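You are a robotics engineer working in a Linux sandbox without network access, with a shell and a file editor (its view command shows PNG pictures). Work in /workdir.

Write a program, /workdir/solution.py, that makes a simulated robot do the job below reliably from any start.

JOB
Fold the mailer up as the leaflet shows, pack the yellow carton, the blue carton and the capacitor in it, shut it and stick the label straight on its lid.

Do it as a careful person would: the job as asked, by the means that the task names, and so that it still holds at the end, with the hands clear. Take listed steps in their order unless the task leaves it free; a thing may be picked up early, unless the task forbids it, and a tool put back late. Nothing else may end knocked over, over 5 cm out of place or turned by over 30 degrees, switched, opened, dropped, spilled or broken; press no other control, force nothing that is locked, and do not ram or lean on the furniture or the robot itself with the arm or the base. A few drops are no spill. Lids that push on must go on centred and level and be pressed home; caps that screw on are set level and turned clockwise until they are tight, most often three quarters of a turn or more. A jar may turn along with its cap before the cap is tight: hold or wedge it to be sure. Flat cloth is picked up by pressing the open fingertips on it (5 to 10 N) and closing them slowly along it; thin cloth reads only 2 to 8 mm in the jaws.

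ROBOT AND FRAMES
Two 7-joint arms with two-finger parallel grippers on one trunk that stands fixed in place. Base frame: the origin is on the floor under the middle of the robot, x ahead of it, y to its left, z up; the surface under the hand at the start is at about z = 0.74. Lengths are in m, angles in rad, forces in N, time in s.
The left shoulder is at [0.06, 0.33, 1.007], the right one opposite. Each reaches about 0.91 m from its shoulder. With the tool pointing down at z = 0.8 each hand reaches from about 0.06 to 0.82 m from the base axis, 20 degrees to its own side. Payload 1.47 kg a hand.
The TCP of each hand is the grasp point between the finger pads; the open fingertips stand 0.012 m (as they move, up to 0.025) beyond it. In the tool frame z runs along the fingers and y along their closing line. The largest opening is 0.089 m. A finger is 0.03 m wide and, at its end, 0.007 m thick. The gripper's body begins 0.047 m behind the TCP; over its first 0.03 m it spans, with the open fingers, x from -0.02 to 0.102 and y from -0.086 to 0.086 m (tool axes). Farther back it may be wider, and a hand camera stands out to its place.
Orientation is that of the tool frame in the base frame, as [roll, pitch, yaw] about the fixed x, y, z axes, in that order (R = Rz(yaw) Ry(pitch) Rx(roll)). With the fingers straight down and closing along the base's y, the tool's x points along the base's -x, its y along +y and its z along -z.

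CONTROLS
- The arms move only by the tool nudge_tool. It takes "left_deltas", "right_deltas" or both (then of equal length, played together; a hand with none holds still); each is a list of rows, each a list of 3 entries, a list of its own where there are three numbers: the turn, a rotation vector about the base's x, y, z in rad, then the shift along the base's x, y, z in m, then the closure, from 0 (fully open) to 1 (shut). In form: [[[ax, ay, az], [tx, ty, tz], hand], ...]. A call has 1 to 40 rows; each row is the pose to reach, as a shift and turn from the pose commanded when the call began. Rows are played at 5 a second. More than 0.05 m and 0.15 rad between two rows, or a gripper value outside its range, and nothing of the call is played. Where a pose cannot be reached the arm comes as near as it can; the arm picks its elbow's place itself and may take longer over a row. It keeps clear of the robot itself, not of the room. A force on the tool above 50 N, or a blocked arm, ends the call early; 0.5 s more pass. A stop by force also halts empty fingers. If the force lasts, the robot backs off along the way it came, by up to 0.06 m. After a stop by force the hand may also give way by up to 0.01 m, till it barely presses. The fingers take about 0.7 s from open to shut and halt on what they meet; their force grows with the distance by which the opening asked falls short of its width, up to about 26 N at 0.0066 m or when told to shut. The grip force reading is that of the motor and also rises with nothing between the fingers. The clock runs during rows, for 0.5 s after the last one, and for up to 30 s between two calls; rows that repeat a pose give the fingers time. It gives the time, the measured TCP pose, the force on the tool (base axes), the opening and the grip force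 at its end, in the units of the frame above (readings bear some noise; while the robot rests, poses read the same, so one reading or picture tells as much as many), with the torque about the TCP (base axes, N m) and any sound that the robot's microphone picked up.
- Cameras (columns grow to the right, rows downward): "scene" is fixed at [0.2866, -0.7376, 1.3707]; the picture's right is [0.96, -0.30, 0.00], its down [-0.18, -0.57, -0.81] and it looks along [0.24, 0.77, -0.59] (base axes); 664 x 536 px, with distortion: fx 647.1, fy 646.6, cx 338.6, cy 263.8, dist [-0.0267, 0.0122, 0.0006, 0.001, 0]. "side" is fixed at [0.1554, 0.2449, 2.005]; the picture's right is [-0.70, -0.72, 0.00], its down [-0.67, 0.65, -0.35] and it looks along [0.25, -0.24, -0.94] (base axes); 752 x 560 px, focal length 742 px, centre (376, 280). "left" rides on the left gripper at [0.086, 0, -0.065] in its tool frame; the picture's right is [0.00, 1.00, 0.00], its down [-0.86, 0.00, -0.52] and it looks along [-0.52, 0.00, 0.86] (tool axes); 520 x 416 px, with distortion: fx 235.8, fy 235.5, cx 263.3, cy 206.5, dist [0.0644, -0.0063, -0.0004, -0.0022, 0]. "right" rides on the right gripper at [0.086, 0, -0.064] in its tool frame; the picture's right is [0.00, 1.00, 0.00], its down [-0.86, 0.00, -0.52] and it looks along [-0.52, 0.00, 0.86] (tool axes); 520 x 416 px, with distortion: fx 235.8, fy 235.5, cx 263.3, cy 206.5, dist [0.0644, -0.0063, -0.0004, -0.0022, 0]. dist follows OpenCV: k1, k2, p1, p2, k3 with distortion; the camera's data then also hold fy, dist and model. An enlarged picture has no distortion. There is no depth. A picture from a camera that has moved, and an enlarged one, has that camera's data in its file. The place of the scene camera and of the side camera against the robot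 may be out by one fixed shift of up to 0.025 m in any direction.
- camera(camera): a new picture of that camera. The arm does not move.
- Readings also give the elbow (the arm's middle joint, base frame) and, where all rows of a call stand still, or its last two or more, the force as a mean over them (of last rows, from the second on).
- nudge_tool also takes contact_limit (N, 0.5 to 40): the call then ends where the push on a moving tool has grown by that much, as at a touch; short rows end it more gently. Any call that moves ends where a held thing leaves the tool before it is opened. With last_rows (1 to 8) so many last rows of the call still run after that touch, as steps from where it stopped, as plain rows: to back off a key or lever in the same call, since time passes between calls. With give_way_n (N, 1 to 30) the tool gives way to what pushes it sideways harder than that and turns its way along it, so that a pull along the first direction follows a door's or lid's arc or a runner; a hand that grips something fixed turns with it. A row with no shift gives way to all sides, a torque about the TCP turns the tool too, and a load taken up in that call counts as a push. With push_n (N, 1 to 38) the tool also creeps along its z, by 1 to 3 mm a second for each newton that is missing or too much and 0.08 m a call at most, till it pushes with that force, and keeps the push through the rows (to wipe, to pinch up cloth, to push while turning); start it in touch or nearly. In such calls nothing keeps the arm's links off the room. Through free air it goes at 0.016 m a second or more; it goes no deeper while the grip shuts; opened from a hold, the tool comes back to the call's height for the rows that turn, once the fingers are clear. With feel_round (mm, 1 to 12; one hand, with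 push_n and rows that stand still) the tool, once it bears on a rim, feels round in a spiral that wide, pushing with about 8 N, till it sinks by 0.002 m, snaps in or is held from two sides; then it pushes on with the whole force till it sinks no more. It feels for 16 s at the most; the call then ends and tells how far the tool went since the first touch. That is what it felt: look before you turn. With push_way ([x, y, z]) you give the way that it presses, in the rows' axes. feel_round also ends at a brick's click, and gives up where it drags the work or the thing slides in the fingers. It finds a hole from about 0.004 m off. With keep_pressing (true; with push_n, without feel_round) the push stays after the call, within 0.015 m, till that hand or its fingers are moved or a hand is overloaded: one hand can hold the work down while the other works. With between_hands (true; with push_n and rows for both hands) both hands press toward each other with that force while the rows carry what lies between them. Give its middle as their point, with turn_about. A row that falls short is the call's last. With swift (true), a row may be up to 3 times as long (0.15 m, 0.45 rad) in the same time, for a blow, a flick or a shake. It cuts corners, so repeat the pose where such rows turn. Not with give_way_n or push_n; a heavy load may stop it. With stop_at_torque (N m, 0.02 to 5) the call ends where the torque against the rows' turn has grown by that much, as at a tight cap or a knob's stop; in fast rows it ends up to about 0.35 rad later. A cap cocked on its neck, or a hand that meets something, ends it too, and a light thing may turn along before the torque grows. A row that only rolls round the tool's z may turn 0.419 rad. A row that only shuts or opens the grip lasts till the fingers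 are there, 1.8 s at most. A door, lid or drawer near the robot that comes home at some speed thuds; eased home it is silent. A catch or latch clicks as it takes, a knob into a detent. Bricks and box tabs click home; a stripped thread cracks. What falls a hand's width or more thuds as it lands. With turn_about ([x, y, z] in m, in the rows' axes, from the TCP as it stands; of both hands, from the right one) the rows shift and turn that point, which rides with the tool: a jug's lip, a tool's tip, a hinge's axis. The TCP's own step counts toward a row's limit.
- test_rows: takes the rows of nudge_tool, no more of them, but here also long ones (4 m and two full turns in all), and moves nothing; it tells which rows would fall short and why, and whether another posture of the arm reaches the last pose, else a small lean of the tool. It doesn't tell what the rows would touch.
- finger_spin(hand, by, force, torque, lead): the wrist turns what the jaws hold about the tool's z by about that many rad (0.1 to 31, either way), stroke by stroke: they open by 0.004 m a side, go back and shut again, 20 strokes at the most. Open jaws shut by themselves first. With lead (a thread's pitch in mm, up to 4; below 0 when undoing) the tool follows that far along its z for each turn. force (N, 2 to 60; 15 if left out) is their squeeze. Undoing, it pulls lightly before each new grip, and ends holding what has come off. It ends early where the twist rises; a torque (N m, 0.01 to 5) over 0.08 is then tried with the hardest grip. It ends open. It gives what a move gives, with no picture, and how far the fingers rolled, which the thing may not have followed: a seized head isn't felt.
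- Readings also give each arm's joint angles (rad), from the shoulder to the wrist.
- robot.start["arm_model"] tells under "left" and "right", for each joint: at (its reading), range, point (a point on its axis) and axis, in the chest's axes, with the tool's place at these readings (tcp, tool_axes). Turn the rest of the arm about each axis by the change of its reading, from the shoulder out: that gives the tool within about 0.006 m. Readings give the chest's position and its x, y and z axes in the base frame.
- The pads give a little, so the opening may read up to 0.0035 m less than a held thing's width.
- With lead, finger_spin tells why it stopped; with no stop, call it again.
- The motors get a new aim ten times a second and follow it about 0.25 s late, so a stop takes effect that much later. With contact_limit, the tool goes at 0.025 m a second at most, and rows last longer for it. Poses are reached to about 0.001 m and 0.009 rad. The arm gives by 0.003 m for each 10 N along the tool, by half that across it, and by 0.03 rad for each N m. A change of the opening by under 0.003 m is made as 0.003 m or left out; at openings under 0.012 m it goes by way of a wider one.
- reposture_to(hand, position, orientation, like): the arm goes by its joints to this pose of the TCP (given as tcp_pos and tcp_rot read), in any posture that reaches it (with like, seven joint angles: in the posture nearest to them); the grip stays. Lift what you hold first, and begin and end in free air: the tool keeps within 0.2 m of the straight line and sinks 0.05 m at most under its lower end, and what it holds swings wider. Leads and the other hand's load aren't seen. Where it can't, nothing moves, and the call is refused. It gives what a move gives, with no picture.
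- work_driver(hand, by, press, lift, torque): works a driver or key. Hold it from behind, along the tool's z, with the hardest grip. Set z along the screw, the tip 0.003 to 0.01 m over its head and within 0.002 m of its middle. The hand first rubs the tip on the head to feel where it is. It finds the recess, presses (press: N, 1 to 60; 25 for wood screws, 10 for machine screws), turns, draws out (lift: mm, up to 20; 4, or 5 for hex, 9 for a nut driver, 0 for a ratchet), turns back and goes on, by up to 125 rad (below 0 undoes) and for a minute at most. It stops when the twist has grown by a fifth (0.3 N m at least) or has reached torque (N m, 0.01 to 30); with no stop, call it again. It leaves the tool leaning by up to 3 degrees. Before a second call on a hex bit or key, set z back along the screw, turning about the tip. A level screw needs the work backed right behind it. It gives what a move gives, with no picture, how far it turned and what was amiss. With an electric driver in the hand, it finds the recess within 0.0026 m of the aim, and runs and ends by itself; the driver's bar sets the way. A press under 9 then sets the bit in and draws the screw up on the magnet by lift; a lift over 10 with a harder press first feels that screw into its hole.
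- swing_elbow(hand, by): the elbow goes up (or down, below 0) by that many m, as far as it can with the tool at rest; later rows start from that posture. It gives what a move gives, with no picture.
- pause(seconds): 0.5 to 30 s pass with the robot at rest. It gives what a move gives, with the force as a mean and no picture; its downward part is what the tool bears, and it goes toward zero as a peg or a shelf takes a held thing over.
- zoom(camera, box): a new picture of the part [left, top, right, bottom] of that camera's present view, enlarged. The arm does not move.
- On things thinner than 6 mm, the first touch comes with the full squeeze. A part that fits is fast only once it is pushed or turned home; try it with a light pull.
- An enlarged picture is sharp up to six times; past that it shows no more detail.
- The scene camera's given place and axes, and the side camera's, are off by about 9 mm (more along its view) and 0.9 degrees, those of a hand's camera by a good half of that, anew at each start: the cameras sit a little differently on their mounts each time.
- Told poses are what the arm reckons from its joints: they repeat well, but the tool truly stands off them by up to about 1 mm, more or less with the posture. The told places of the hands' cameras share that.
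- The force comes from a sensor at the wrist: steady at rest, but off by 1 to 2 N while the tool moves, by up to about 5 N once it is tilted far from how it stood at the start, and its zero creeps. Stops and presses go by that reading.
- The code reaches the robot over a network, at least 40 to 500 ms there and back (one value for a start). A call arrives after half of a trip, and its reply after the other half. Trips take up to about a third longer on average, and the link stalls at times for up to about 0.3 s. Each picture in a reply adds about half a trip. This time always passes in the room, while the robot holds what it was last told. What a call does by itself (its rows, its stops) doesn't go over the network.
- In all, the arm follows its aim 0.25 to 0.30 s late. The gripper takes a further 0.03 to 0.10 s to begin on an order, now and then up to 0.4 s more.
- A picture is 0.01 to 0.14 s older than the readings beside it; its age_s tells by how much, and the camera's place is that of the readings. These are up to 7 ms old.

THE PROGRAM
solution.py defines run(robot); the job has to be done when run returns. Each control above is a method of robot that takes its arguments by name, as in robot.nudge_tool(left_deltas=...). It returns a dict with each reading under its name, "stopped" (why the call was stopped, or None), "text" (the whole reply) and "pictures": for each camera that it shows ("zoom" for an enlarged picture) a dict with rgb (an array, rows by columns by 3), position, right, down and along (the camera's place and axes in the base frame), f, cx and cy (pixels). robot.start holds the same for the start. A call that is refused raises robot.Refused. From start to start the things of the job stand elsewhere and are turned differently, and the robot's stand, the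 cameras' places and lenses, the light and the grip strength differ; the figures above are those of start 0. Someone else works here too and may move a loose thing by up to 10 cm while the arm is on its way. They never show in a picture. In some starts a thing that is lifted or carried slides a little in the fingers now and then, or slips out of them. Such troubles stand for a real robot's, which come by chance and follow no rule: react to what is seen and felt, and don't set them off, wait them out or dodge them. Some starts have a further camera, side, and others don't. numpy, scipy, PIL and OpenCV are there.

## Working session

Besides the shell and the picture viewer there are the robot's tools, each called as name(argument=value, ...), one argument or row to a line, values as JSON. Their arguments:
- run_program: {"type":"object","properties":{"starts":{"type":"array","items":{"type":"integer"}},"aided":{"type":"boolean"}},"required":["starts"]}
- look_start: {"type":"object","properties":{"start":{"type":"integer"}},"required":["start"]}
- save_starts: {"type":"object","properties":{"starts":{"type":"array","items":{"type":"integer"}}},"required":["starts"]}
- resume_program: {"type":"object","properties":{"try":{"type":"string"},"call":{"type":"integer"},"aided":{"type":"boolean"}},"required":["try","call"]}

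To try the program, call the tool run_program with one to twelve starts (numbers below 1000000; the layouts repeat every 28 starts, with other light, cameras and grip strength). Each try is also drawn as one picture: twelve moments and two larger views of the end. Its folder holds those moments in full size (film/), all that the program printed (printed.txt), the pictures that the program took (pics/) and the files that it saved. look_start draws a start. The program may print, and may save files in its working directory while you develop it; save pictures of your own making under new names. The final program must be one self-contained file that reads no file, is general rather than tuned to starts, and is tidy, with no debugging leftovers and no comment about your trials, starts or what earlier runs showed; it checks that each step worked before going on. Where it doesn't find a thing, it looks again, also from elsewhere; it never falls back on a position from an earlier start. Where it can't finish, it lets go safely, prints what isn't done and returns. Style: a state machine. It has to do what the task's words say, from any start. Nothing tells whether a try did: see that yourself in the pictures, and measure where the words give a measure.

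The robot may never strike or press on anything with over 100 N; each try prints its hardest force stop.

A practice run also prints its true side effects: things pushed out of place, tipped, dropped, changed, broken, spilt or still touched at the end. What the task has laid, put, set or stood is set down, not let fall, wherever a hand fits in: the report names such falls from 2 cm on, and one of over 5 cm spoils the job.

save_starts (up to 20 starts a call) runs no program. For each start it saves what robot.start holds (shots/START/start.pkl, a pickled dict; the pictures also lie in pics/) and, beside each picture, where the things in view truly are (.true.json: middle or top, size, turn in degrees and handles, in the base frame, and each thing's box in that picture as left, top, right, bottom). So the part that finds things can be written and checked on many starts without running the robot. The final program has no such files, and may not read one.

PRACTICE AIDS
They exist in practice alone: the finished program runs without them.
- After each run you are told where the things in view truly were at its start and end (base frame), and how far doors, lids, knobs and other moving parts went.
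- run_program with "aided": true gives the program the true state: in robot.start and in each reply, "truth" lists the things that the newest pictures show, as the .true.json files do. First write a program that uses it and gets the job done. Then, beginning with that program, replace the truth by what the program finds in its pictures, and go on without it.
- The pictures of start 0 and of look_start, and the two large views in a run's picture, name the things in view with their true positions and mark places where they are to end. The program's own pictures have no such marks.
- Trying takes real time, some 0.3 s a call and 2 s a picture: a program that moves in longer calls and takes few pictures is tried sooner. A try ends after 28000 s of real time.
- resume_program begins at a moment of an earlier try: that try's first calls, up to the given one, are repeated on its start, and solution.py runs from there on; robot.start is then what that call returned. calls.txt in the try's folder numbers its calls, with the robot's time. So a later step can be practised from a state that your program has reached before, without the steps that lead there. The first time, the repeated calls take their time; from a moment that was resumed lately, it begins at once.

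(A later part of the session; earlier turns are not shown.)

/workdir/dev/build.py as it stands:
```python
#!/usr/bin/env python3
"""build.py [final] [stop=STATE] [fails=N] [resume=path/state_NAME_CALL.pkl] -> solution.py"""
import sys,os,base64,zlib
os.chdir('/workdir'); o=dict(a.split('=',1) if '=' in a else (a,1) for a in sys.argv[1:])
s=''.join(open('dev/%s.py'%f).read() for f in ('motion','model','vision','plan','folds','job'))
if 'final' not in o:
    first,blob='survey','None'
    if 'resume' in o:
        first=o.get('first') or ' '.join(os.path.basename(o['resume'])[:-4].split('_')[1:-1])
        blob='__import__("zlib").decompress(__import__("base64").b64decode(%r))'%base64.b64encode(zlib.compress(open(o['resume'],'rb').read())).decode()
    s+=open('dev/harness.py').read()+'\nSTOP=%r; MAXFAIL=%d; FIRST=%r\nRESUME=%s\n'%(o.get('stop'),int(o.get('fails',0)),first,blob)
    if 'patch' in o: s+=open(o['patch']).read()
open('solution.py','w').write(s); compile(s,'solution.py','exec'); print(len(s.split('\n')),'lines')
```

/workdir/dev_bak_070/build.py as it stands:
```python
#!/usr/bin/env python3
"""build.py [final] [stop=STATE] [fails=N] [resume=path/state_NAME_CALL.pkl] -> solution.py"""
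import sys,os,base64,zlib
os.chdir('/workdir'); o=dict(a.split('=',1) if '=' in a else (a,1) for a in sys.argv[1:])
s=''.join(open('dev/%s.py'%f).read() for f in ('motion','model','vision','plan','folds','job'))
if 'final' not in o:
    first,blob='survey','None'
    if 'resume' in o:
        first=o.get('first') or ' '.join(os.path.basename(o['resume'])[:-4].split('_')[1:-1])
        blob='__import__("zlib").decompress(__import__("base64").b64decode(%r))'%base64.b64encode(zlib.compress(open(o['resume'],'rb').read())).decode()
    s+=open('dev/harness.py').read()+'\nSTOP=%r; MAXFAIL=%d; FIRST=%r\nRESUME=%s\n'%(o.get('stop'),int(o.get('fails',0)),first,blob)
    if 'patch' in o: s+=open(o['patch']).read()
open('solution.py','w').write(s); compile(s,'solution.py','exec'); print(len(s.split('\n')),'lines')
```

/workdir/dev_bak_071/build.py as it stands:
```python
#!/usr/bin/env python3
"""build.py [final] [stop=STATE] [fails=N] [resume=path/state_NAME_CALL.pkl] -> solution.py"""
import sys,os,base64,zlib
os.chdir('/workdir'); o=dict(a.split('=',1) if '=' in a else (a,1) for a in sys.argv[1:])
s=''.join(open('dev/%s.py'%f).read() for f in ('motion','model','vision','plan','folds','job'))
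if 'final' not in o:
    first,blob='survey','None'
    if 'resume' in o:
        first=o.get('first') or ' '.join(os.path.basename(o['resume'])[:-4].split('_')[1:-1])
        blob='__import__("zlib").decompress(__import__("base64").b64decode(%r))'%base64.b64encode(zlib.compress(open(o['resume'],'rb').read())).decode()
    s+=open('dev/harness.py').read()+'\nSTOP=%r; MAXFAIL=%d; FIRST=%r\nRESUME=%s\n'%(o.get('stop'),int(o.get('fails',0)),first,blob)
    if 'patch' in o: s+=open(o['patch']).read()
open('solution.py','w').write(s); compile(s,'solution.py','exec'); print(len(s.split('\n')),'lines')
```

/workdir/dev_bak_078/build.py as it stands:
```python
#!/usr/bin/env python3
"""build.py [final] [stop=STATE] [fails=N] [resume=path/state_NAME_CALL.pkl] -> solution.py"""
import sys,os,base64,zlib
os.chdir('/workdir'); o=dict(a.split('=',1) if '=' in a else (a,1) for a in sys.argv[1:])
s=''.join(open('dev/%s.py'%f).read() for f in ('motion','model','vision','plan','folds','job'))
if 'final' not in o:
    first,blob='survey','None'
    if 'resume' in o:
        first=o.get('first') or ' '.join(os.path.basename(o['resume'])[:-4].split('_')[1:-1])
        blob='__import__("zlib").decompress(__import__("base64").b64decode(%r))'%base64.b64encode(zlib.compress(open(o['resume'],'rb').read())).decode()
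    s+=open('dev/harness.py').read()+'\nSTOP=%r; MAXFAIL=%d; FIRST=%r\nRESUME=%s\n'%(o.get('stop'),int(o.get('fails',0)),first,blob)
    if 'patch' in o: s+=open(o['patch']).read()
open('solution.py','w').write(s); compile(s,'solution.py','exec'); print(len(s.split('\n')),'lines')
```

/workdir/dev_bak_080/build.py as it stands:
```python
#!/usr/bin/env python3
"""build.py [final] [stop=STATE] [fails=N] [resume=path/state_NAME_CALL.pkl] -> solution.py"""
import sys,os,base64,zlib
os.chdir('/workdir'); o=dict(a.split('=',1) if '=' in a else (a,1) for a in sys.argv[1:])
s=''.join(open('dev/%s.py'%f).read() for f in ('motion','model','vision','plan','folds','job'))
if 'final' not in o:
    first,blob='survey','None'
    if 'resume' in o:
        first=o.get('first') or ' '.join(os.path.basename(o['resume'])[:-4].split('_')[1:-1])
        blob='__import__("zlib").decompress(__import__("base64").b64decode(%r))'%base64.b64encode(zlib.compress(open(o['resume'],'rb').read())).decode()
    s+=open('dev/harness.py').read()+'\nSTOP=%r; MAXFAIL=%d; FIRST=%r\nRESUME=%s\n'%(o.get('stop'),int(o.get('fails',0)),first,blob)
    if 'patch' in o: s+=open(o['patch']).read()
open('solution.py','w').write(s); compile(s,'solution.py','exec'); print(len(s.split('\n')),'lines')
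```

```bash
cd /workdir && python3 dev/build.py final && cp solution.py final_088.py && python3 -c "import ast;ast.parse(open('solution.py').read())" && wc solution.py
```

```text
2088 lines
  2087  13097 108233 solution.py
```

run_program(
  starts=[168,169,170,171,172,173,174,175,176,177,178,179],
)

```text
start 168: the program ran to its end; ended at 1195 s after 505 calls; force stops 0; side effects: none; picture: runs/088_start168/film.png
truly, at the start (base frame, m): mailer middle [0.451, -0.114, 0.741], turned -101.0 degrees; yellow carton middle [0.436, 0.207, 0.749], turned 130.0 degrees; mailer inside top [0.455, -0.114, 0.743], turned -101.0 degrees; blue carton middle [0.682, 0.219, 0.748], turned -104.0 degrees; capacitor middle [0.576, 0.058, 0.749], turned -76.0 degrees; label middle [0.56, -0.348, 0.816], turned -121.0 degrees; mailer right wall top middle [0.423, -0.259, 0.741], turned to -0.0 degrees (shut 90.0, open 0.0); mailer right inner wall middle [0.416, -0.291, 0.741], turned to -0.0 degrees (shut 90.0, open 0.0); mailer right outer wall middle [0.429, -0.227, 0.741], turned to -0.0 degrees (shut 90.0, open 0.0); mailer right back ear middle [0.509, -0.232, 0.741], turned to 0.0 degrees (shut 90.0, open 0.0); label feeder middle [0.602, -0.374, 0.777], turned -121.0 degrees; mailer right front ear middle [0.353, -0.201, 0.741], turned to -0.0 degrees (shut 90.0, open 0.0); mailer right lid wing middle [0.59, -0.238, 0.741], turned to 0.0 degrees (shut 90.0, open 0.0); mailer back wall middle [0.531, -0.129, 0.741], turned to -0.0 degrees (shut 90.0, open 0.0); mailer front wall middle [0.372, -0.098, 0.741], turned to 0.0 degrees (shut 90.0, open 0.0); mailer lid middle [0.608, -0.144, 0.741], turned to -0.0 degrees (shut 90.0,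 open 0.0)
truly, at the end (base frame, m): mailer middle [0.498, -0.024, 0.741], turned -95.0 degrees; yellow carton middle [0.497, 0.023, 0.752], turned -4.0 degrees; mailer inside top [0.502, -0.025, 0.743], turned -95.0 degrees; blue carton middle [0.489, -0.066, 0.751], turned 175.0 degrees; capacitor middle [0.494, -0.022, 0.752], turned 175.0 degrees; label middle [0.496, -0.045, 0.8], turned -96.0 degrees; mailer left wall top middle [0.505, 0.058, 0.801], turned to 90.0 degrees (shut 90.0, open 0.0); mailer right wall top middle [0.491, -0.107, 0.8], turned to 92.2 degrees (shut 90.0, open 0.0); mailer right front ear middle [0.462, -0.104, 0.77], turned to 89.4 degrees (shut 90.0, open 0.0); mailer left front ear middle [0.476, 0.061, 0.77], turned to 89.4 degrees (shut 90.0, open 0.0); mailer left outer wall middle [0.505, 0.062, 0.771], turned to 89.5 degrees (shut 90.0, open 0.0); mailer right outer wall middle [0.491, -0.11, 0.771], turned to 89.5 degrees (shut 90.0, open 0.0); mailer left lid wing middle [0.505, 0.048, 0.777], turned to 94.2 degrees (shut 90.0, open 0.0); mailer right lid wing middle [0.493, -0.097, 0.777], turned to 93.1 degrees (shut 90.0, open 0.0); mailer left inner wall middle [0.504, 0.054, 0.772], turned to 89.3 degrees (shut 90.0, open 0.0); mailer right inner wall middle [0.491, -0.103, 0.772], turned to 87.1 degrees (shut 90.0, open 0.0)
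truly, parts that move: mailer right wall top turns from 90 (shut) to 0 (open) degrees: -0 at the start, -0.9 to 99.4 on the way, 92.2 at the end; mailer right inner wall turns from 90 (shut) to 0 (open) degrees: -0 at the start, -0 to 109 on the way, 87.1 at the end; mailer right outer wall turns from 90 (shut) to 0 (open) degrees: -0 at the start, -0 to 90.4 on the way, 89.5 at the end; mailer right back ear turns from 90 (shut) to 0 (open) degrees: 0 at the start, -22.6 to 148 on the way, 89.5 at the end; mailer right front ear turns from 90 (shut) to 0 (open) degrees: -0 at the start, -6.2 to 152.4 on the way, 89.4 at the end; mailer right lid wing turns from 90 (shut) to 0 (open) degrees: 0 at the start, 0 to 158.8 on the way, 93.1 at the end; mailer back wall turns from 90 (shut) to 0 (open) degrees: -0 at the start, -0 to 146.1 on the way, 91.2 at the end; mailer front wall turns from 90 (shut) to 0 (open) degrees: 0 at the start, 0 to 139.1 on the way, 89.3 at the end
yellow: stopped in row 24 (left hand): the held thing left the tool; the commanded pose is now the measured one
capacitor: stopped in row 15 (left hand): the held thing left the tool; the commanded pose is now the measured one
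capacitor: stopped in row 25 (left hand): the held thing left the tool; the commanded pose is now the measured one
The mailer is folded, packed, shut and labelled.

start 169: the program ran to its end; ended at 1022 s after 453 calls; force stops 0; side effects: none; picture: runs/088_start169/film.png
truly, at the start (base frame, m): mailer middle [0.518, 0.068, 0.741], turned -98.0 degrees; yellow carton middle [0.786, 0.303, 0.749], turned 27.0 degrees; mailer inside top [0.522, 0.068, 0.743], turned -98.0 degrees; blue carton middle [0.709, 0.259, 0.748], turned 84.0 degrees; capacitor middle [0.509, 0.395, 0.749], turned 121.0 degrees; label middle [0.694, -0.235, 0.816], turned -69.0 degrees; mailer right wall top middle [0.498, -0.079, 0.741], turned to -0.0 degrees (shut 90.0, open 0.0); mailer right outer wall middle [0.503, -0.046, 0.741], turned to -0.0 degrees (shut 90.0, open 0.0); mailer right front ear middle [0.425, -0.025, 0.741], turned to -0.0 degrees (shut 90.0, open 0.0); mailer right inner wall middle [0.494, -0.11, 0.741], turned to -0.0 degrees (shut 90.0, open 0.0); mailer right back ear middle [0.583, -0.046, 0.741], turned to 0.0 degrees (shut 90.0, open 0.0); mailer left inner wall middle [0.543, 0.247, 0.741], turned to -0.0 degrees (shut 90.0, open 0.0); mailer left front ear middle [0.454, 0.183, 0.741], turned to -0.0 degrees (shut 90.0, open 0.0); mailer left wall top middle [0.538, 0.215, 0.741], turned to -0.0 degrees (shut 90.0, open 0.0); mailer front wall middle [0.438, 0.079, 0.741], turned to -0.0 degrees (shut 90.0, open 0.0); mailer left outer wall middle [0.534, 0.183, 0.741], turned to -0.0 degrees (shut 90.0, open 0.0)
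truly, at the end (base frame, m): mailer middle [0.515, 0.003, 0.741], turned -92.0 degrees; yellow carton middle [0.513, 0.049, 0.752], turned -3.0 degrees; mailer inside top [0.519, 0.003, 0.743], turned -92.0 degrees; blue carton middle [0.511, -0.041, 0.751], turned -92.0 degrees; capacitor middle [0.511, 0.005, 0.752], turned -2.0 degrees; label middle [0.515, -0.017, 0.8], turned -92.0 degrees; mailer left wall top middle [0.518, 0.086, 0.801], turned to 89.6 degrees (shut 90.0, open 0.0); mailer right wall top middle [0.512, -0.079, 0.8], turned to 90.9 degrees (shut 90.0, open 0.0); mailer left front ear middle [0.489, 0.087, 0.77], turned to 89.4 degrees (shut 90.0, open 0.0); mailer right front ear middle [0.482, -0.078, 0.77], turned to 89.4 degrees (shut 90.0, open 0.0); mailer left outer wall middle [0.518, 0.089, 0.771], turned to 89.5 degrees (shut 90.0, open 0.0); mailer right outer wall middle [0.512, -0.083, 0.771], turned to 89.5 degrees (shut 90.0, open 0.0); mailer left lid wing middle [0.519, 0.076, 0.777], turned to 94.9 degrees (shut 90.0, open 0.0); mailer left inner wall middle [0.518, 0.082, 0.772], turned to 89.7 degrees (shut 90.0, open 0.0); mailer right lid wing middle [0.513, -0.07, 0.777], turned to 93.9 degrees (shut 90.0, open 0.0); mailer right inner wall middle [0.512, -0.076, 0.772], turned to 88.4 degrees (shut 90.0, open 0.0)
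truly, parts that move: mailer right wall top turns from 90 (shut) to 0 (open) degrees: -0 at the start, -1 to 99.3 on the way, 90.9 at the end; mailer right outer wall turns from 90 (shut) to 0 (open) degrees: -0 at the start, -0 to 90.4 on the way, 89.5 at the end; mailer right front ear turns from 90 (shut) to 0 (open) degrees: -0 at the start, -6.5 to 148.5 on the way, 89.4 at the end; mailer right inner wall turns from 90 (shut) to 0 (open) degrees: -0 at the start, -0 to 109.4 on the way, 88.4 at the end; mailer right back ear turns from 90 (shut) to 0 (open) degrees: 0 at the start, -18.9 to 148.3 on the way, 89.4 at the end; mailer left inner wall turns from 90 (shut) to 0 (open) degrees: -0 at the start, -0 to 109.4 on the way, 89.7 at the end; mailer left front ear turns from 90 (shut) to 0 (open) degrees: -0 at the start, -6.5 to 147.4 on the way, 89.4 at the end; mailer left wall top turns from 90 (shut) to 0 (open) degrees: -0 at the start, -0.2 to 98.1 on the way, 89.6 at the end
blue: stopped in row 35 (left hand): the held thing left the tool; the commanded pose is now the measured one
blue: the blue carton has to be taken anew
The mailer is folded, packed, shut and labelled.

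start 170: the program ran to its end; ended at 1157 s after 466 calls; force stops 0; side effects: none; picture: runs/088_start170/film.png
truly, at the start (base frame, m): mailer middle [0.584, 0.092, 0.741], turned -121.0 degrees; yellow carton middle [0.697, 0.347, 0.749], turned 140.0 degrees; mailer inside top [0.588, 0.09, 0.743], turned -121.0 degrees; blue carton middle [0.511, 0.433, 0.748], turned 24.0 degrees; capacitor middle [0.46, 0.242, 0.749], turned -125.0 degrees; label middle [0.618, -0.229, 0.816], turned -117.0 degrees; mailer left front ear middle [0.57, 0.223, 0.741], turned to -0.0 degrees (shut 90.0, open 0.0); mailer right inner wall middle [0.491, -0.062, 0.741], turned to -0.0 degrees (shut 90.0, open 0.0); mailer right wall top middle [0.508, -0.035, 0.741], turned to -0.0 degrees (shut 90.0, open 0.0); mailer right front ear middle [0.462, 0.044, 0.741], turned to -0.0 degrees (shut 90.0, open 0.0); mailer right outer wall middle [0.525, -0.007, 0.741], turned to -0.0 degrees (shut 90.0, open 0.0); mailer left inner wall middle [0.677, 0.247, 0.741], turned to -0.0 degrees (shut 90.0, open 0.0); mailer front wall middle [0.515, 0.134, 0.741], turned to 0.0 degrees (shut 90.0, open 0.0); mailer left wall top middle [0.661, 0.219, 0.741], turned to -0.0 degrees (shut 90.0, open 0.0); mailer left outer wall middle [0.644, 0.191, 0.741], turned to -0.0 degrees (shut 90.0, open 0.0); mailer right back ear middle [0.598, -0.039, 0.741], turned to 0.0 degrees (shut 90.0, open 0.0)
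truly, at the end (base frame, m): mailer middle [0.49, 0.069, 0.741], turned -90.0 degrees; yellow carton middle [0.487, 0.116, 0.752], turned 0.0 degrees; mailer inside top [0.494, 0.069, 0.743], turned -90.0 degrees; blue carton middle [0.487, 0.024, 0.751], turned -89.0 degrees; capacitor middle [0.488, 0.071, 0.752], turned -179.0 degrees; label middle [0.49, 0.049, 0.8], turned -89.0 degrees; mailer right wall top middle [0.491, -0.013, 0.8], turned to 93.1 degrees (shut 90.0, open 0.0); mailer left wall top middle [0.489, 0.152, 0.8], turned to 91.3 degrees (shut 90.0, open 0.0); mailer right front ear middle [0.461, -0.013, 0.77], turned to 89.4 degrees (shut 90.0, open 0.0); mailer left front ear middle [0.46, 0.152, 0.77], turned to 89.4 degrees (shut 90.0, open 0.0); mailer right outer wall middle [0.491, -0.017, 0.771], turned to 89.5 degrees (shut 90.0, open 0.0); mailer right lid wing middle [0.492, -0.003, 0.777], turned to 94.9 degrees (shut 90.0, open 0.0); mailer left outer wall middle [0.489, 0.155, 0.771], turned to 89.5 degrees (shut 90.0, open 0.0); mailer right inner wall middle [0.49, -0.009, 0.771], turned to 86.1 degrees (shut 90.0, open 0.0); mailer left lid wing middle [0.491, 0.142, 0.777], turned to 95.5 degrees (shut 90.0, open 0.0); mailer left inner wall middle [0.489, 0.148, 0.772], turned to 88.0 degrees (shut 90.0, open 0.0)
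truly, parts that move: mailer left front ear turns from 90 (shut) to 0 (open) degrees: -0 at the start, -7.6 to 148.8 on the way, 89.4 at the end; mailer right inner wall turns from 90 (shut) to 0 (open) degrees: -0 at the start, -0 to 108.2 on the way, 86.1 at the end; mailer right wall top turns from 90 (shut) to 0 (open) degrees: -0 at the start, -0.9 to 99.5 on the way, 93.1 at the end; mailer right front ear turns from 90 (shut) to 0 (open) degrees: -0 at the start, -7.6 to 148.6 on the way, 89.4 at the end; mailer right outer wall turns from 90 (shut) to 0 (open) degrees: -0 at the start, -0 to 90.4 on the way, 89.5 at the end; mailer left inner wall turns from 90 (shut) to 0 (open) degrees: -0 at the start, -0 to 109.5 on the way, 88 at the end; mailer front wall turns from 90 (shut) to 0 (open) degrees: 0 at the start, 0 to 140.2 on the way, 89.3 at the end; mailer left wall top turns from 90 (shut) to 0 (open) degrees: -0 at the start, -0.2 to 98.1 on the way, 91.3 at the end
align: the capacitor is not between the fingers
The mailer is folded, packed, shut and labelled.

start 171: the program ran to its end; ended at 1085 s after 471 calls; force stops 0; side effects: none; picture: runs/088_start171/film.png
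truly, at the start (base frame, m): mailer middle [0.497, -0.109, 0.741], turned -58.0 degrees; yellow carton middle [0.469, 0.265, 0.749], turned -79.0 degrees; mailer inside top [0.501, -0.107, 0.743], turned -58.0 degrees; blue carton middle [0.56, 0.166, 0.748], turned -120.0 degrees; capacitor middle [0.736, 0.115, 0.749], turned 129.0 degrees; label middle [0.612, -0.357, 0.816], turned -109.0 degrees; mailer front wall middle [0.429, -0.151, 0.741], turned to 0.0 degrees (shut 90.0, open 0.0); mailer left inner wall middle [0.402, 0.045, 0.741], turned to -0.0 degrees (shut 90.0, open 0.0); mailer right front ear middle [0.485, -0.24, 0.741], turned to -0.0 degrees (shut 90.0, open 0.0); mailer left wall top middle [0.419, 0.017, 0.741], turned to -0.0 degrees (shut 90.0, open 0.0); mailer left front ear middle [0.374, -0.061, 0.741], turned to -0.0 degrees (shut 90.0, open 0.0); mailer left back ear middle [0.51, 0.022, 0.741], turned to 0.0 degrees (shut 90.0, open 0.0); mailer right outer wall middle [0.558, -0.207, 0.741], turned to -0.0 degrees (shut 90.0, open 0.0); mailer left outer wall middle [0.437, -0.01, 0.741], turned to -0.0 degrees (shut 90.0, open 0.0); mailer right wall top middle [0.575, -0.235, 0.741], turned to -0.0 degrees (shut 90.0, open 0.0); mailer left lid wing middle [0.583, 0.057, 0.741], turned to 0.0 degrees (shut 90.0, open 0.0)
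truly, at the end (base frame, m): mailer middle [0.524, -0.024, 0.741], turned -90.0 degrees; yellow carton middle [0.523, 0.024, 0.752], turned -179.0 degrees; mailer inside top [0.528, -0.024, 0.743], turned -90.0 degrees; blue carton middle [0.521, -0.068, 0.751], turned 0.0 degrees; capacitor middle [0.523, -0.022, 0.752], turned 180.0 degrees; label middle [0.523, -0.044, 0.8], turned -90.0 degrees; mailer right wall top middle [0.524, -0.107, 0.8], turned to 92.8 degrees (shut 90.0, open 0.0); mailer left wall top middle [0.524, 0.059, 0.8], turned to 90.6 degrees (shut 90.0, open 0.0); mailer right front ear middle [0.495, -0.107, 0.77], turned to 89.4 degrees (shut 90.0, open 0.0); mailer left front ear middle [0.495, 0.059, 0.77], turned to 89.4 degrees (shut 90.0, open 0.0); mailer right outer wall middle [0.524, -0.11, 0.771], turned to 89.5 degrees (shut 90.0, open 0.0); mailer left outer wall middle [0.524, 0.062, 0.771], turned to 89.5 degrees (shut 90.0, open 0.0); mailer right lid wing middle [0.525, -0.097, 0.777], turned to 95.2 degrees (shut 90.0, open 0.0); mailer right inner wall middle [0.524, -0.103, 0.771], turned to 86.5 degrees (shut 90.0, open 0.0); mailer left lid wing middle [0.525, 0.048, 0.777], turned to 95.7 degrees (shut 90.0, open 0.0); mailer left inner wall middle [0.524, 0.055, 0.772], turned to 88.7 degrees (shut 90.0, open 0.0)
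truly, parts that move: mailer front wall turns from 90 (shut) to 0 (open) degrees: 0 at the start, 0 to 140 on the way, 89.3 at the end; mailer left inner wall turns from 90 (shut) to 0 (open) degrees: -0 at the start, -0 to 109.1 on the way, 88.7 at the end; mailer right front ear turns from 90 (shut) to 0 (open) degrees: -0 at the start, -7.3 to 146.8 on the way, 89.4 at the end; mailer left wall top turns from 90 (shut) to 0 (open) degrees: -0 at the start, -0.4 to 98.5 on the way, 90.6 at the end; mailer left front ear turns from 90 (shut) to 0 (open) degrees: -0 at the start, -7.3 to 151 on the way, 89.4 at the end; mailer left back ear turns from 90 (shut) to 0 (open) degrees: 0 at the start, -21.9 to 148.9 on the way, 89.5 at the end; mailer right outer wall turns from 90 (shut) to 0 (open) degrees: -0 at the start, -0 to 90.4 on the way, 89.5 at the end; mailer left outer wall turns from 90 (shut) to 0 (open) degrees: -0 at the start, -0 to 90.4 on the way, 89.5 at the end
align: the yellow carton is not between the fingers
The mailer is folded, packed, shut and labelled.

start 172: the program ran to its end; ended at 1160 s after 479 calls; force stops 0; side effects: none; picture: runs/088_start172/film.png
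truly, at the start (base frame, m): mailer middle [0.482, -0.072, 0.741], turned -84.0 degrees; yellow carton middle [0.628, 0.151, 0.749], turned -52.0 degrees; mailer inside top [0.486, -0.072, 0.743], turned -84.0 degrees; blue carton middle [0.532, 0.151, 0.748], turned -159.0 degrees; capacitor middle [0.59, 0.232, 0.749], turned 19.0 degrees; label middle [0.542, -0.372, 0.816], turned -115.0 degrees; mailer right front ear middle [0.413, -0.185, 0.741], turned to -0.0 degrees (shut 90.0, open 0.0); mailer right outer wall middle [0.493, -0.187, 0.741], turned to -0.0 degrees (shut 90.0, open 0.0); mailer left inner wall middle [0.463, 0.107, 0.741], turned to -0.0 degrees (shut 90.0, open 0.0); mailer front wall middle [0.401, -0.081, 0.741], turned to 0.0 degrees (shut 90.0, open 0.0); mailer right wall top middle [0.497, -0.22, 0.741], turned to -0.0 degrees (shut 90.0, open 0.0); mailer left wall top middle [0.467, 0.075, 0.741], turned to -0.0 degrees (shut 90.0, open 0.0); mailer right inner wall middle [0.5, -0.252, 0.741], turned to -0.0 degrees (shut 90.0, open 0.0); mailer right back ear middle [0.571, -0.169, 0.741], turned to 0.0 degrees (shut 90.0, open 0.0); mailer left outer wall middle [0.47, 0.043, 0.741], turned to -0.0 degrees (shut 90.0, open 0.0); mailer left front ear middle [0.392, 0.024, 0.741], turned to -0.0 degrees (shut 90.0, open 0.0)
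truly, at the end (base frame, m): mailer middle [0.487, 0.015, 0.741], turned -90.0 degrees; yellow carton middle [0.485, 0.061, 0.752], turned 180.0 degrees; mailer inside top [0.491, 0.015, 0.743], turned -90.0 degrees; blue carton middle [0.484, -0.031, 0.751], turned 180.0 degrees; capacitor middle [0.485, 0.015, 0.752], turned 0.0 degrees; label middle [0.486, -0.006, 0.8], turned -89.0 degrees; mailer right wall top middle [0.486, -0.068, 0.801], turned to 88.5 degrees (shut 90.0, open 0.0); mailer left wall top middle [0.487, 0.097, 0.8], turned to 91.0 degrees (shut 90.0, open 0.0); mailer right front ear middle [0.457, -0.068, 0.77], turned to 89.4 degrees (shut 90.0, open 0.0); mailer right outer wall middle [0.486, -0.071, 0.771], turned to 89.5 degrees (shut 90.0, open 0.0); mailer left front ear middle [0.458, 0.097, 0.77], turned to 89.4 degrees (shut 90.0, open 0.0); mailer right lid wing middle [0.488, -0.058, 0.777], turned to 95.0 degrees (shut 90.0, open 0.0); mailer right inner wall middle [0.486, -0.064, 0.772], turned to 90.8 degrees (shut 90.0, open 0.0); mailer left outer wall middle [0.487, 0.101, 0.771], turned to 89.5 degrees (shut 90.0, open 0.0); mailer left lid wing middle [0.488, 0.087, 0.777], turned to 94.6 degrees (shut 90.0, open 0.0); mailer left inner wall middle [0.487, 0.094, 0.772], turned to 88.3 degrees (shut 90.0, open 0.0)
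truly, parts that move: mailer right front ear turns from 90 (shut) to 0 (open) degrees: -0 at the start, -6.7 to 147.2 on the way, 89.4 at the end; mailer right outer wall turns from 90 (shut) to 0 (open) degrees: -0 at the start, -0 to 90.4 on the way, 89.5 at the end; mailer left inner wall turns from 90 (shut) to 0 (open) degrees: -0 at the start, -0 to 109.2 on the way, 88.3 at the end; mailer front wall turns from 90 (shut) to 0 (open) degrees: 0 at the start, 0 to 139.7 on the way, 89.3 at the end; mailer right wall top turns from 90 (shut) to 0 (open) degrees: -0 at the start, -0.9 to 98.7 on the way, 88.5 at the end; mailer left wall top turns from 90 (shut) to 0 (open) degrees: -0 at the start, -0.2 to 98.5 on the way, 91 at the end; mailer right inner wall turns from 90 (shut) to 0 (open) degrees: -0 at the start, -0 to 108.9 on the way, 90.8 at the end; mailer right back ear turns from 90 (shut) to 0 (open) degrees: 0 at the start, -21.7 to 148.9 on the way, 89.5 at the end
yellow: a finger has met something at the yellow carton
capacitor: stopped in row 7 (left hand): the held thing left the tool; the commanded pose is now the measured one
The mailer is folded, packed, shut and labelled.

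start 173: the program ran to its end; ended at 1063 s after 462 calls; force stops 0; side effects: none; picture: runs/088_start173/film.png
truly, at the start (base frame, m): mailer middle [0.589, -0.015, 0.741], turned -67.0 degrees; yellow carton middle [0.643, 0.196, 0.749], turned 97.0 degrees; mailer inside top [0.593, -0.014, 0.743], turned -67.0 degrees; blue carton middle [0.691, 0.294, 0.748], turned 32.0 degrees; capacitor middle [0.515, 0.247, 0.749], turned -32.0 degrees; label middle [0.688, -0.387, 0.816], turned -88.0 degrees; mailer left inner wall middle [0.518, 0.15, 0.741], turned to -0.0 degrees (shut 90.0, open 0.0); mailer left wall top middle [0.531, 0.121, 0.741], turned to -0.0 degrees (shut 90.0, open 0.0); mailer left front ear middle [0.475, 0.049, 0.741], turned to -0.0 degrees (shut 90.0, open 0.0); mailer left outer wall middle [0.544, 0.091, 0.741], turned to -0.0 degrees (shut 90.0, open 0.0); mailer right front ear middle [0.558, -0.143, 0.741], turned to -0.0 degrees (shut 90.0, open 0.0); mailer front wall middle [0.515, -0.047, 0.741], turned to 0.0 degrees (shut 90.0, open 0.0); mailer left back ear middle [0.621, 0.112, 0.741], turned to 0.0 degrees (shut 90.0, open 0.0); mailer right outer wall middle [0.635, -0.122, 0.741], turned to -0.0 degrees (shut 90.0, open 0.0); mailer right wall top middle [0.648, -0.152, 0.741], turned to -0.0 degrees (shut 90.0, open 0.0); mailer right inner wall middle [0.661, -0.181, 0.741], turned to -0.0 degrees (shut 90.0, open 0.0)
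truly, at the end (base frame, m): mailer middle [0.521, -0.002, 0.741], turned -86.0 degrees; yellow carton middle [0.514, 0.044, 0.752], turned 3.0 degrees; mailer inside top [0.525, -0.002, 0.743], turned -86.0 degrees; blue carton middle [0.521, -0.049, 0.751], turned 4.0 degrees; capacitor middle [0.52, -0.001, 0.752], turned -175.0 degrees; label middle [0.522, -0.022, 0.8], turned -86.0 degrees; mailer right wall top middle [0.526, -0.085, 0.801], turned to 90.1 degrees (shut 90.0, open 0.0); mailer left wall top middle [0.516, 0.081, 0.801], turned to 90.0 degrees (shut 90.0, open 0.0); mailer right front ear middle [0.497, -0.086, 0.77], turned to 89.4 degrees (shut 90.0, open 0.0); mailer left front ear middle [0.487, 0.079, 0.77], turned to 89.4 degrees (shut 90.0, open 0.0); mailer right outer wall middle [0.527, -0.088, 0.771], turned to 89.5 degrees (shut 90.0, open 0.0); mailer left outer wall middle [0.516, 0.084, 0.771], turned to 89.5 degrees (shut 90.0, open 0.0); mailer right lid wing middle [0.527, -0.075, 0.777], turned to 93.6 degrees (shut 90.0, open 0.0); mailer right inner wall middle [0.526, -0.081, 0.772], turned to 89.2 degrees (shut 90.0, open 0.0); mailer left lid wing middle [0.518, 0.07, 0.777], turned to 95.2 degrees (shut 90.0, open 0.0); mailer left inner wall middle [0.516, 0.077, 0.772], turned to 89.3 degrees (shut 90.0, open 0.0)
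truly, parts that move: mailer left inner wall turns from 90 (shut) to 0 (open) degrees: -0 at the start, -0 to 109.2 on the way, 89.3 at the end; mailer left wall top turns from 90 (shut) to 0 (open) degrees: -0 at the start, -0.2 to 97.5 on the way, 90 at the end; mailer left front ear turns from 90 (shut) to 0 (open) degrees: -0 at the start, -6.7 to 148.8 on the way, 89.4 at the end; mailer left outer wall turns from 90 (shut) to 0 (open) degrees: -0 at the start, -0 to 90.4 on the way, 89.5 at the end; mailer right front ear turns from 90 (shut) to 0 (open) degrees: -0 at the start, -6.7 to 146.2 on the way, 89.4 at the end; mailer front wall turns from 90 (shut) to 0 (open) degrees: 0 at the start, 0 to 139.5 on the way, 89.3 at the end; mailer left back ear turns from 90 (shut) to 0 (open) degrees: 0 at the start, -18.2 to 151 on the way, 89.5 at the end; mailer right outer wall turns from 90 (shut) to 0 (open) degrees: -0 at the start, -0 to 90.4 on the way, 89.5 at the end
yellow: stopped in row 40 (left hand): the held thing left the tool; the commanded pose is now the measured one
yellow: stopped in row 4 (left hand): the held thing left the tool; the commanded pose is now the measured one
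The mailer is folded, packed, shut and labelled.

start 174: the program ran to its end; ended at 1128 s after 476 calls; force stops 0; side effects: none; picture: runs/088_start174/film.png
truly, at the start (base frame, m): mailer middle [0.497, -0.041, 0.741], turned -128.0 degrees; yellow carton middle [0.513, 0.339, 0.749], turned -161.0 degrees; mailer inside top [0.5, -0.044, 0.743], turned -128.0 degrees; blue carton middle [0.377, 0.206, 0.748], turned -80.0 degrees; capacitor middle [0.537, 0.231, 0.749], turned 50.0 degrees; label middle [0.565, -0.355, 0.816], turned -69.0 degrees; mailer right outer wall middle [0.425, -0.132, 0.741], turned to -0.0 degrees (shut 90.0, open 0.0); mailer right wall top middle [0.405, -0.157, 0.741], turned to -0.0 degrees (shut 90.0, open 0.0); mailer right back ear middle [0.494, -0.173, 0.741], turned to 0.0 degrees (shut 90.0, open 0.0); mailer right front ear middle [0.369, -0.074, 0.741], turned to -0.0 degrees (shut 90.0, open 0.0); mailer right inner wall middle [0.385, -0.182, 0.741], turned to -0.0 degrees (shut 90.0, open 0.0); mailer back wall middle [0.561, -0.092, 0.741], turned to -0.0 degrees (shut 90.0, open 0.0); mailer front wall middle [0.434, 0.009, 0.741], turned to 0.0 degrees (shut 90.0, open 0.0); mailer right lid wing middle [0.563, -0.216, 0.741], turned to 0.0 degrees (shut 90.0, open 0.0); mailer lid middle [0.623, -0.141, 0.741], turned to -0.0 degrees (shut 90.0, open 0.0); mailer left front ear middle [0.5, 0.091, 0.741], turned to -0.0 degrees (shut 90.0, open 0.0)
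truly, at the end (base frame, m): mailer middle [0.499, 0.067, 0.741], turned -85.0 degrees; yellow carton middle [0.491, 0.112, 0.752], turned -174.0 degrees; mailer inside top [0.503, 0.067, 0.743], turned -85.0 degrees; blue carton middle [0.5, 0.018, 0.751], turned -175.0 degrees; capacitor middle [0.496, 0.067, 0.752], turned -175.0 degrees; label middle [0.498, 0.045, 0.8], turned -86.0 degrees; mailer right wall top middle [0.506, -0.016, 0.8], turned to 91.3 degrees (shut 90.0, open 0.0); mailer left wall top middle [0.492, 0.149, 0.801], turned to 89.7 degrees (shut 90.0, open 0.0); mailer right front ear middle [0.476, -0.018, 0.77], turned to 89.4 degrees (shut 90.0, open 0.0); mailer right outer wall middle [0.506, -0.019, 0.771], turned to 89.5 degrees (shut 90.0, open 0.0); mailer right lid wing middle [0.506, -0.005, 0.777], turned to 95.2 degrees (shut 90.0, open 0.0); mailer right inner wall middle [0.505, -0.012, 0.772], turned to 88.0 degrees (shut 90.0, open 0.0); mailer left front ear middle [0.463, 0.147, 0.77], turned to 89.4 degrees (shut 90.0, open 0.0); mailer left outer wall middle [0.492, 0.153, 0.771], turned to 89.5 degrees (shut 90.0, open 0.0); mailer right back ear middle [0.534, -0.013, 0.769], turned to 89.5 degrees (shut 90.0, open 0.0); mailer left lid wing middle [0.494, 0.139, 0.777], turned to 95.4 degrees (shut 90.0, open 0.0)
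truly, parts that move: mailer right outer wall turns from 90 (shut) to 0 (open) degrees: -0 at the start, -0 to 90.4 on the way, 89.5 at the end; mailer right wall top turns from 90 (shut) to 0 (open) degrees: -0 at the start, -0.9 to 99.5 on the way, 91.3 at the end; mailer right back ear turns from 90 (shut) to 0 (open) degrees: 0 at the start, -24.1 to 147.8 on the way, 89.5 at the end; mailer right front ear turns from 90 (shut) to 0 (open) degrees: -0 at the start, -6.7 to 147.1 on the way, 89.4 at the end; mailer right inner wall turns from 90 (shut) to 0 (open) degrees: -0 at the start, -0 to 108 on the way, 88 at the end; mailer back wall turns from 90 (shut) to 0 (open) degrees: -0 at the start, -0 to 146.6 on the way, 91.2 at the end; mailer front wall turns from 90 (shut) to 0 (open) degrees: 0 at the start, 0 to 139.7 on the way, 89.3 at the end; mailer right lid wing turns from 90 (shut) to 0 (open) degrees: 0 at the start, 0 to 162.8 on the way, 95.2 at the end
The mailer is folded, packed, shut and labelled.

start 175: the program ran to its end; ended at 1203 s after 476 calls; force stops 0; side effects: none; picture: runs/088_start175/film.png
truly, at the start (base frame, m): mailer middle [0.556, -0.079, 0.741], turned -113.0 degrees; yellow carton middle [0.79, 0.2, 0.749], turned 49.0 degrees; mailer inside top [0.56, -0.081, 0.743], turned -113.0 degrees; blue carton middle [0.489, 0.117, 0.748], turned 50.0 degrees; capacitor middle [0.611, 0.181, 0.749], turned -175.0 degrees; label middle [0.502, -0.361, 0.816], turned -112.0 degrees; mailer left front ear middle [0.524, 0.049, 0.741], turned to -0.0 degrees (shut 90.0, open 0.0); mailer front wall middle [0.482, -0.047, 0.741], turned to 0.0 degrees (shut 90.0, open 0.0); mailer left wall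 top middle [0.614, 0.058, 0.741], turned to -0.0 degrees (shut 90.0, open 0.0); mailer left inner wall middle [0.627, 0.087, 0.741], turned to -0.0 degrees (shut 90.0, open 0.0); mailer left outer wall middle [0.602, 0.027, 0.741], turned to -0.0 degrees (shut 90.0, open 0.0); mailer right front ear middle [0.442, -0.144, 0.741], turned to -0.0 degrees (shut 90.0, open 0.0); mailer right inner wall middle [0.486, -0.245, 0.741], turned to -0.0 degrees (shut 90.0, open 0.0); mailer right wall top middle [0.498, -0.216, 0.741], turned to -0.0 degrees (shut 90.0, open 0.0); mailer right outer wall middle [0.511, -0.185, 0.741], turned to -0.0 degrees (shut 90.0, open 0.0); label feeder middle [0.547, -0.379, 0.777], turned -112.0 degrees
truly, at the end (base frame, m): mailer middle [0.531, 0.057, 0.741], turned -90.0 degrees; yellow carton middle [0.529, 0.105, 0.752], turned 0.0 degrees; mailer inside top [0.535, 0.057, 0.743], turned -90.0 degrees; blue carton middle [0.526, 0.011, 0.751], turned 180.0 degrees; capacitor middle [0.529, 0.059, 0.752], turned 0.0 degrees; label middle [0.53, 0.037, 0.8], turned -91.0 degrees; mailer right wall top middle [0.531, -0.025, 0.801], turned to 88.8 degrees (shut 90.0, open 0.0); mailer left wall top middle [0.53, 0.14, 0.8], turned to 92.1 degrees (shut 90.0, open 0.0); mailer right front ear middle [0.501, -0.025, 0.77], turned to 89.4 degrees (shut 90.0, open 0.0); mailer right outer wall middle [0.531, -0.029, 0.771], turned to 89.5 degrees (shut 90.0, open 0.0); mailer left front ear middle [0.501, 0.14, 0.77], turned to 89.4 degrees (shut 90.0, open 0.0); mailer right lid wing middle [0.532, -0.015, 0.777], turned to 94.5 degrees (shut 90.0, open 0.0); mailer right inner wall middle [0.531, -0.022, 0.772], turned to 90.5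 degrees (shut 90.0, open 0.0); mailer left outer wall middle [0.53, 0.143, 0.771], turned to 89.5 degrees (shut 90.0, open 0.0); mailer right back ear middle [0.559, -0.025, 0.769], turned to 89.5 degrees (shut 90.0, open 0.0); mailer left lid wing middle [0.532, 0.13, 0.777], turned to 94.9 degrees (shut 90.0, open 0.0)
truly, parts that move: mailer left front ear turns from 90 (shut) to 0 (open) degrees: -0 at the start, -6.7 to 148.5 on the way, 89.4 at the end; mailer front wall turns from 90 (shut) to 0 (open) degrees: 0 at the start, 0 to 139.7 on the way, 89.3 at the end; mailer left wall top turns from 90 (shut) to 0 (open) degrees: -0 at the start, -0.2 to 98.1 on the way, 92.1 at the end; mailer left inner wall turns from 90 (shut) to 0 (open) degrees: -0 at the start, -0 to 108.9 on the way, 87.1 at the end; mailer left outer wall turns from 90 (shut) to 0 (open) degrees: -0 at the start, -0 to 90.4 on the way, 89.5 at the end; mailer right front ear turns from 90 (shut) to 0 (open) degrees: -0 at the start, -6.7 to 143.4 on the way, 89.4 at the end; mailer right inner wall turns from 90 (shut) to 0 (open) degrees: -0 at the start, -0 to 109.1 on the way, 90.5 at the end; mailer right wall top turns from 90 (shut) to 0 (open) degrees: -0 at the start, -0.9 to 98.5 on the way, 88.8 at the end
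left side: the side has not stayed up
The mailer is folded, packed, shut and labelled.

start 176: the program ran to its end; ended at 981 s after 430 calls; force stops 0; side effects: none; picture: runs/088_start176/film.png
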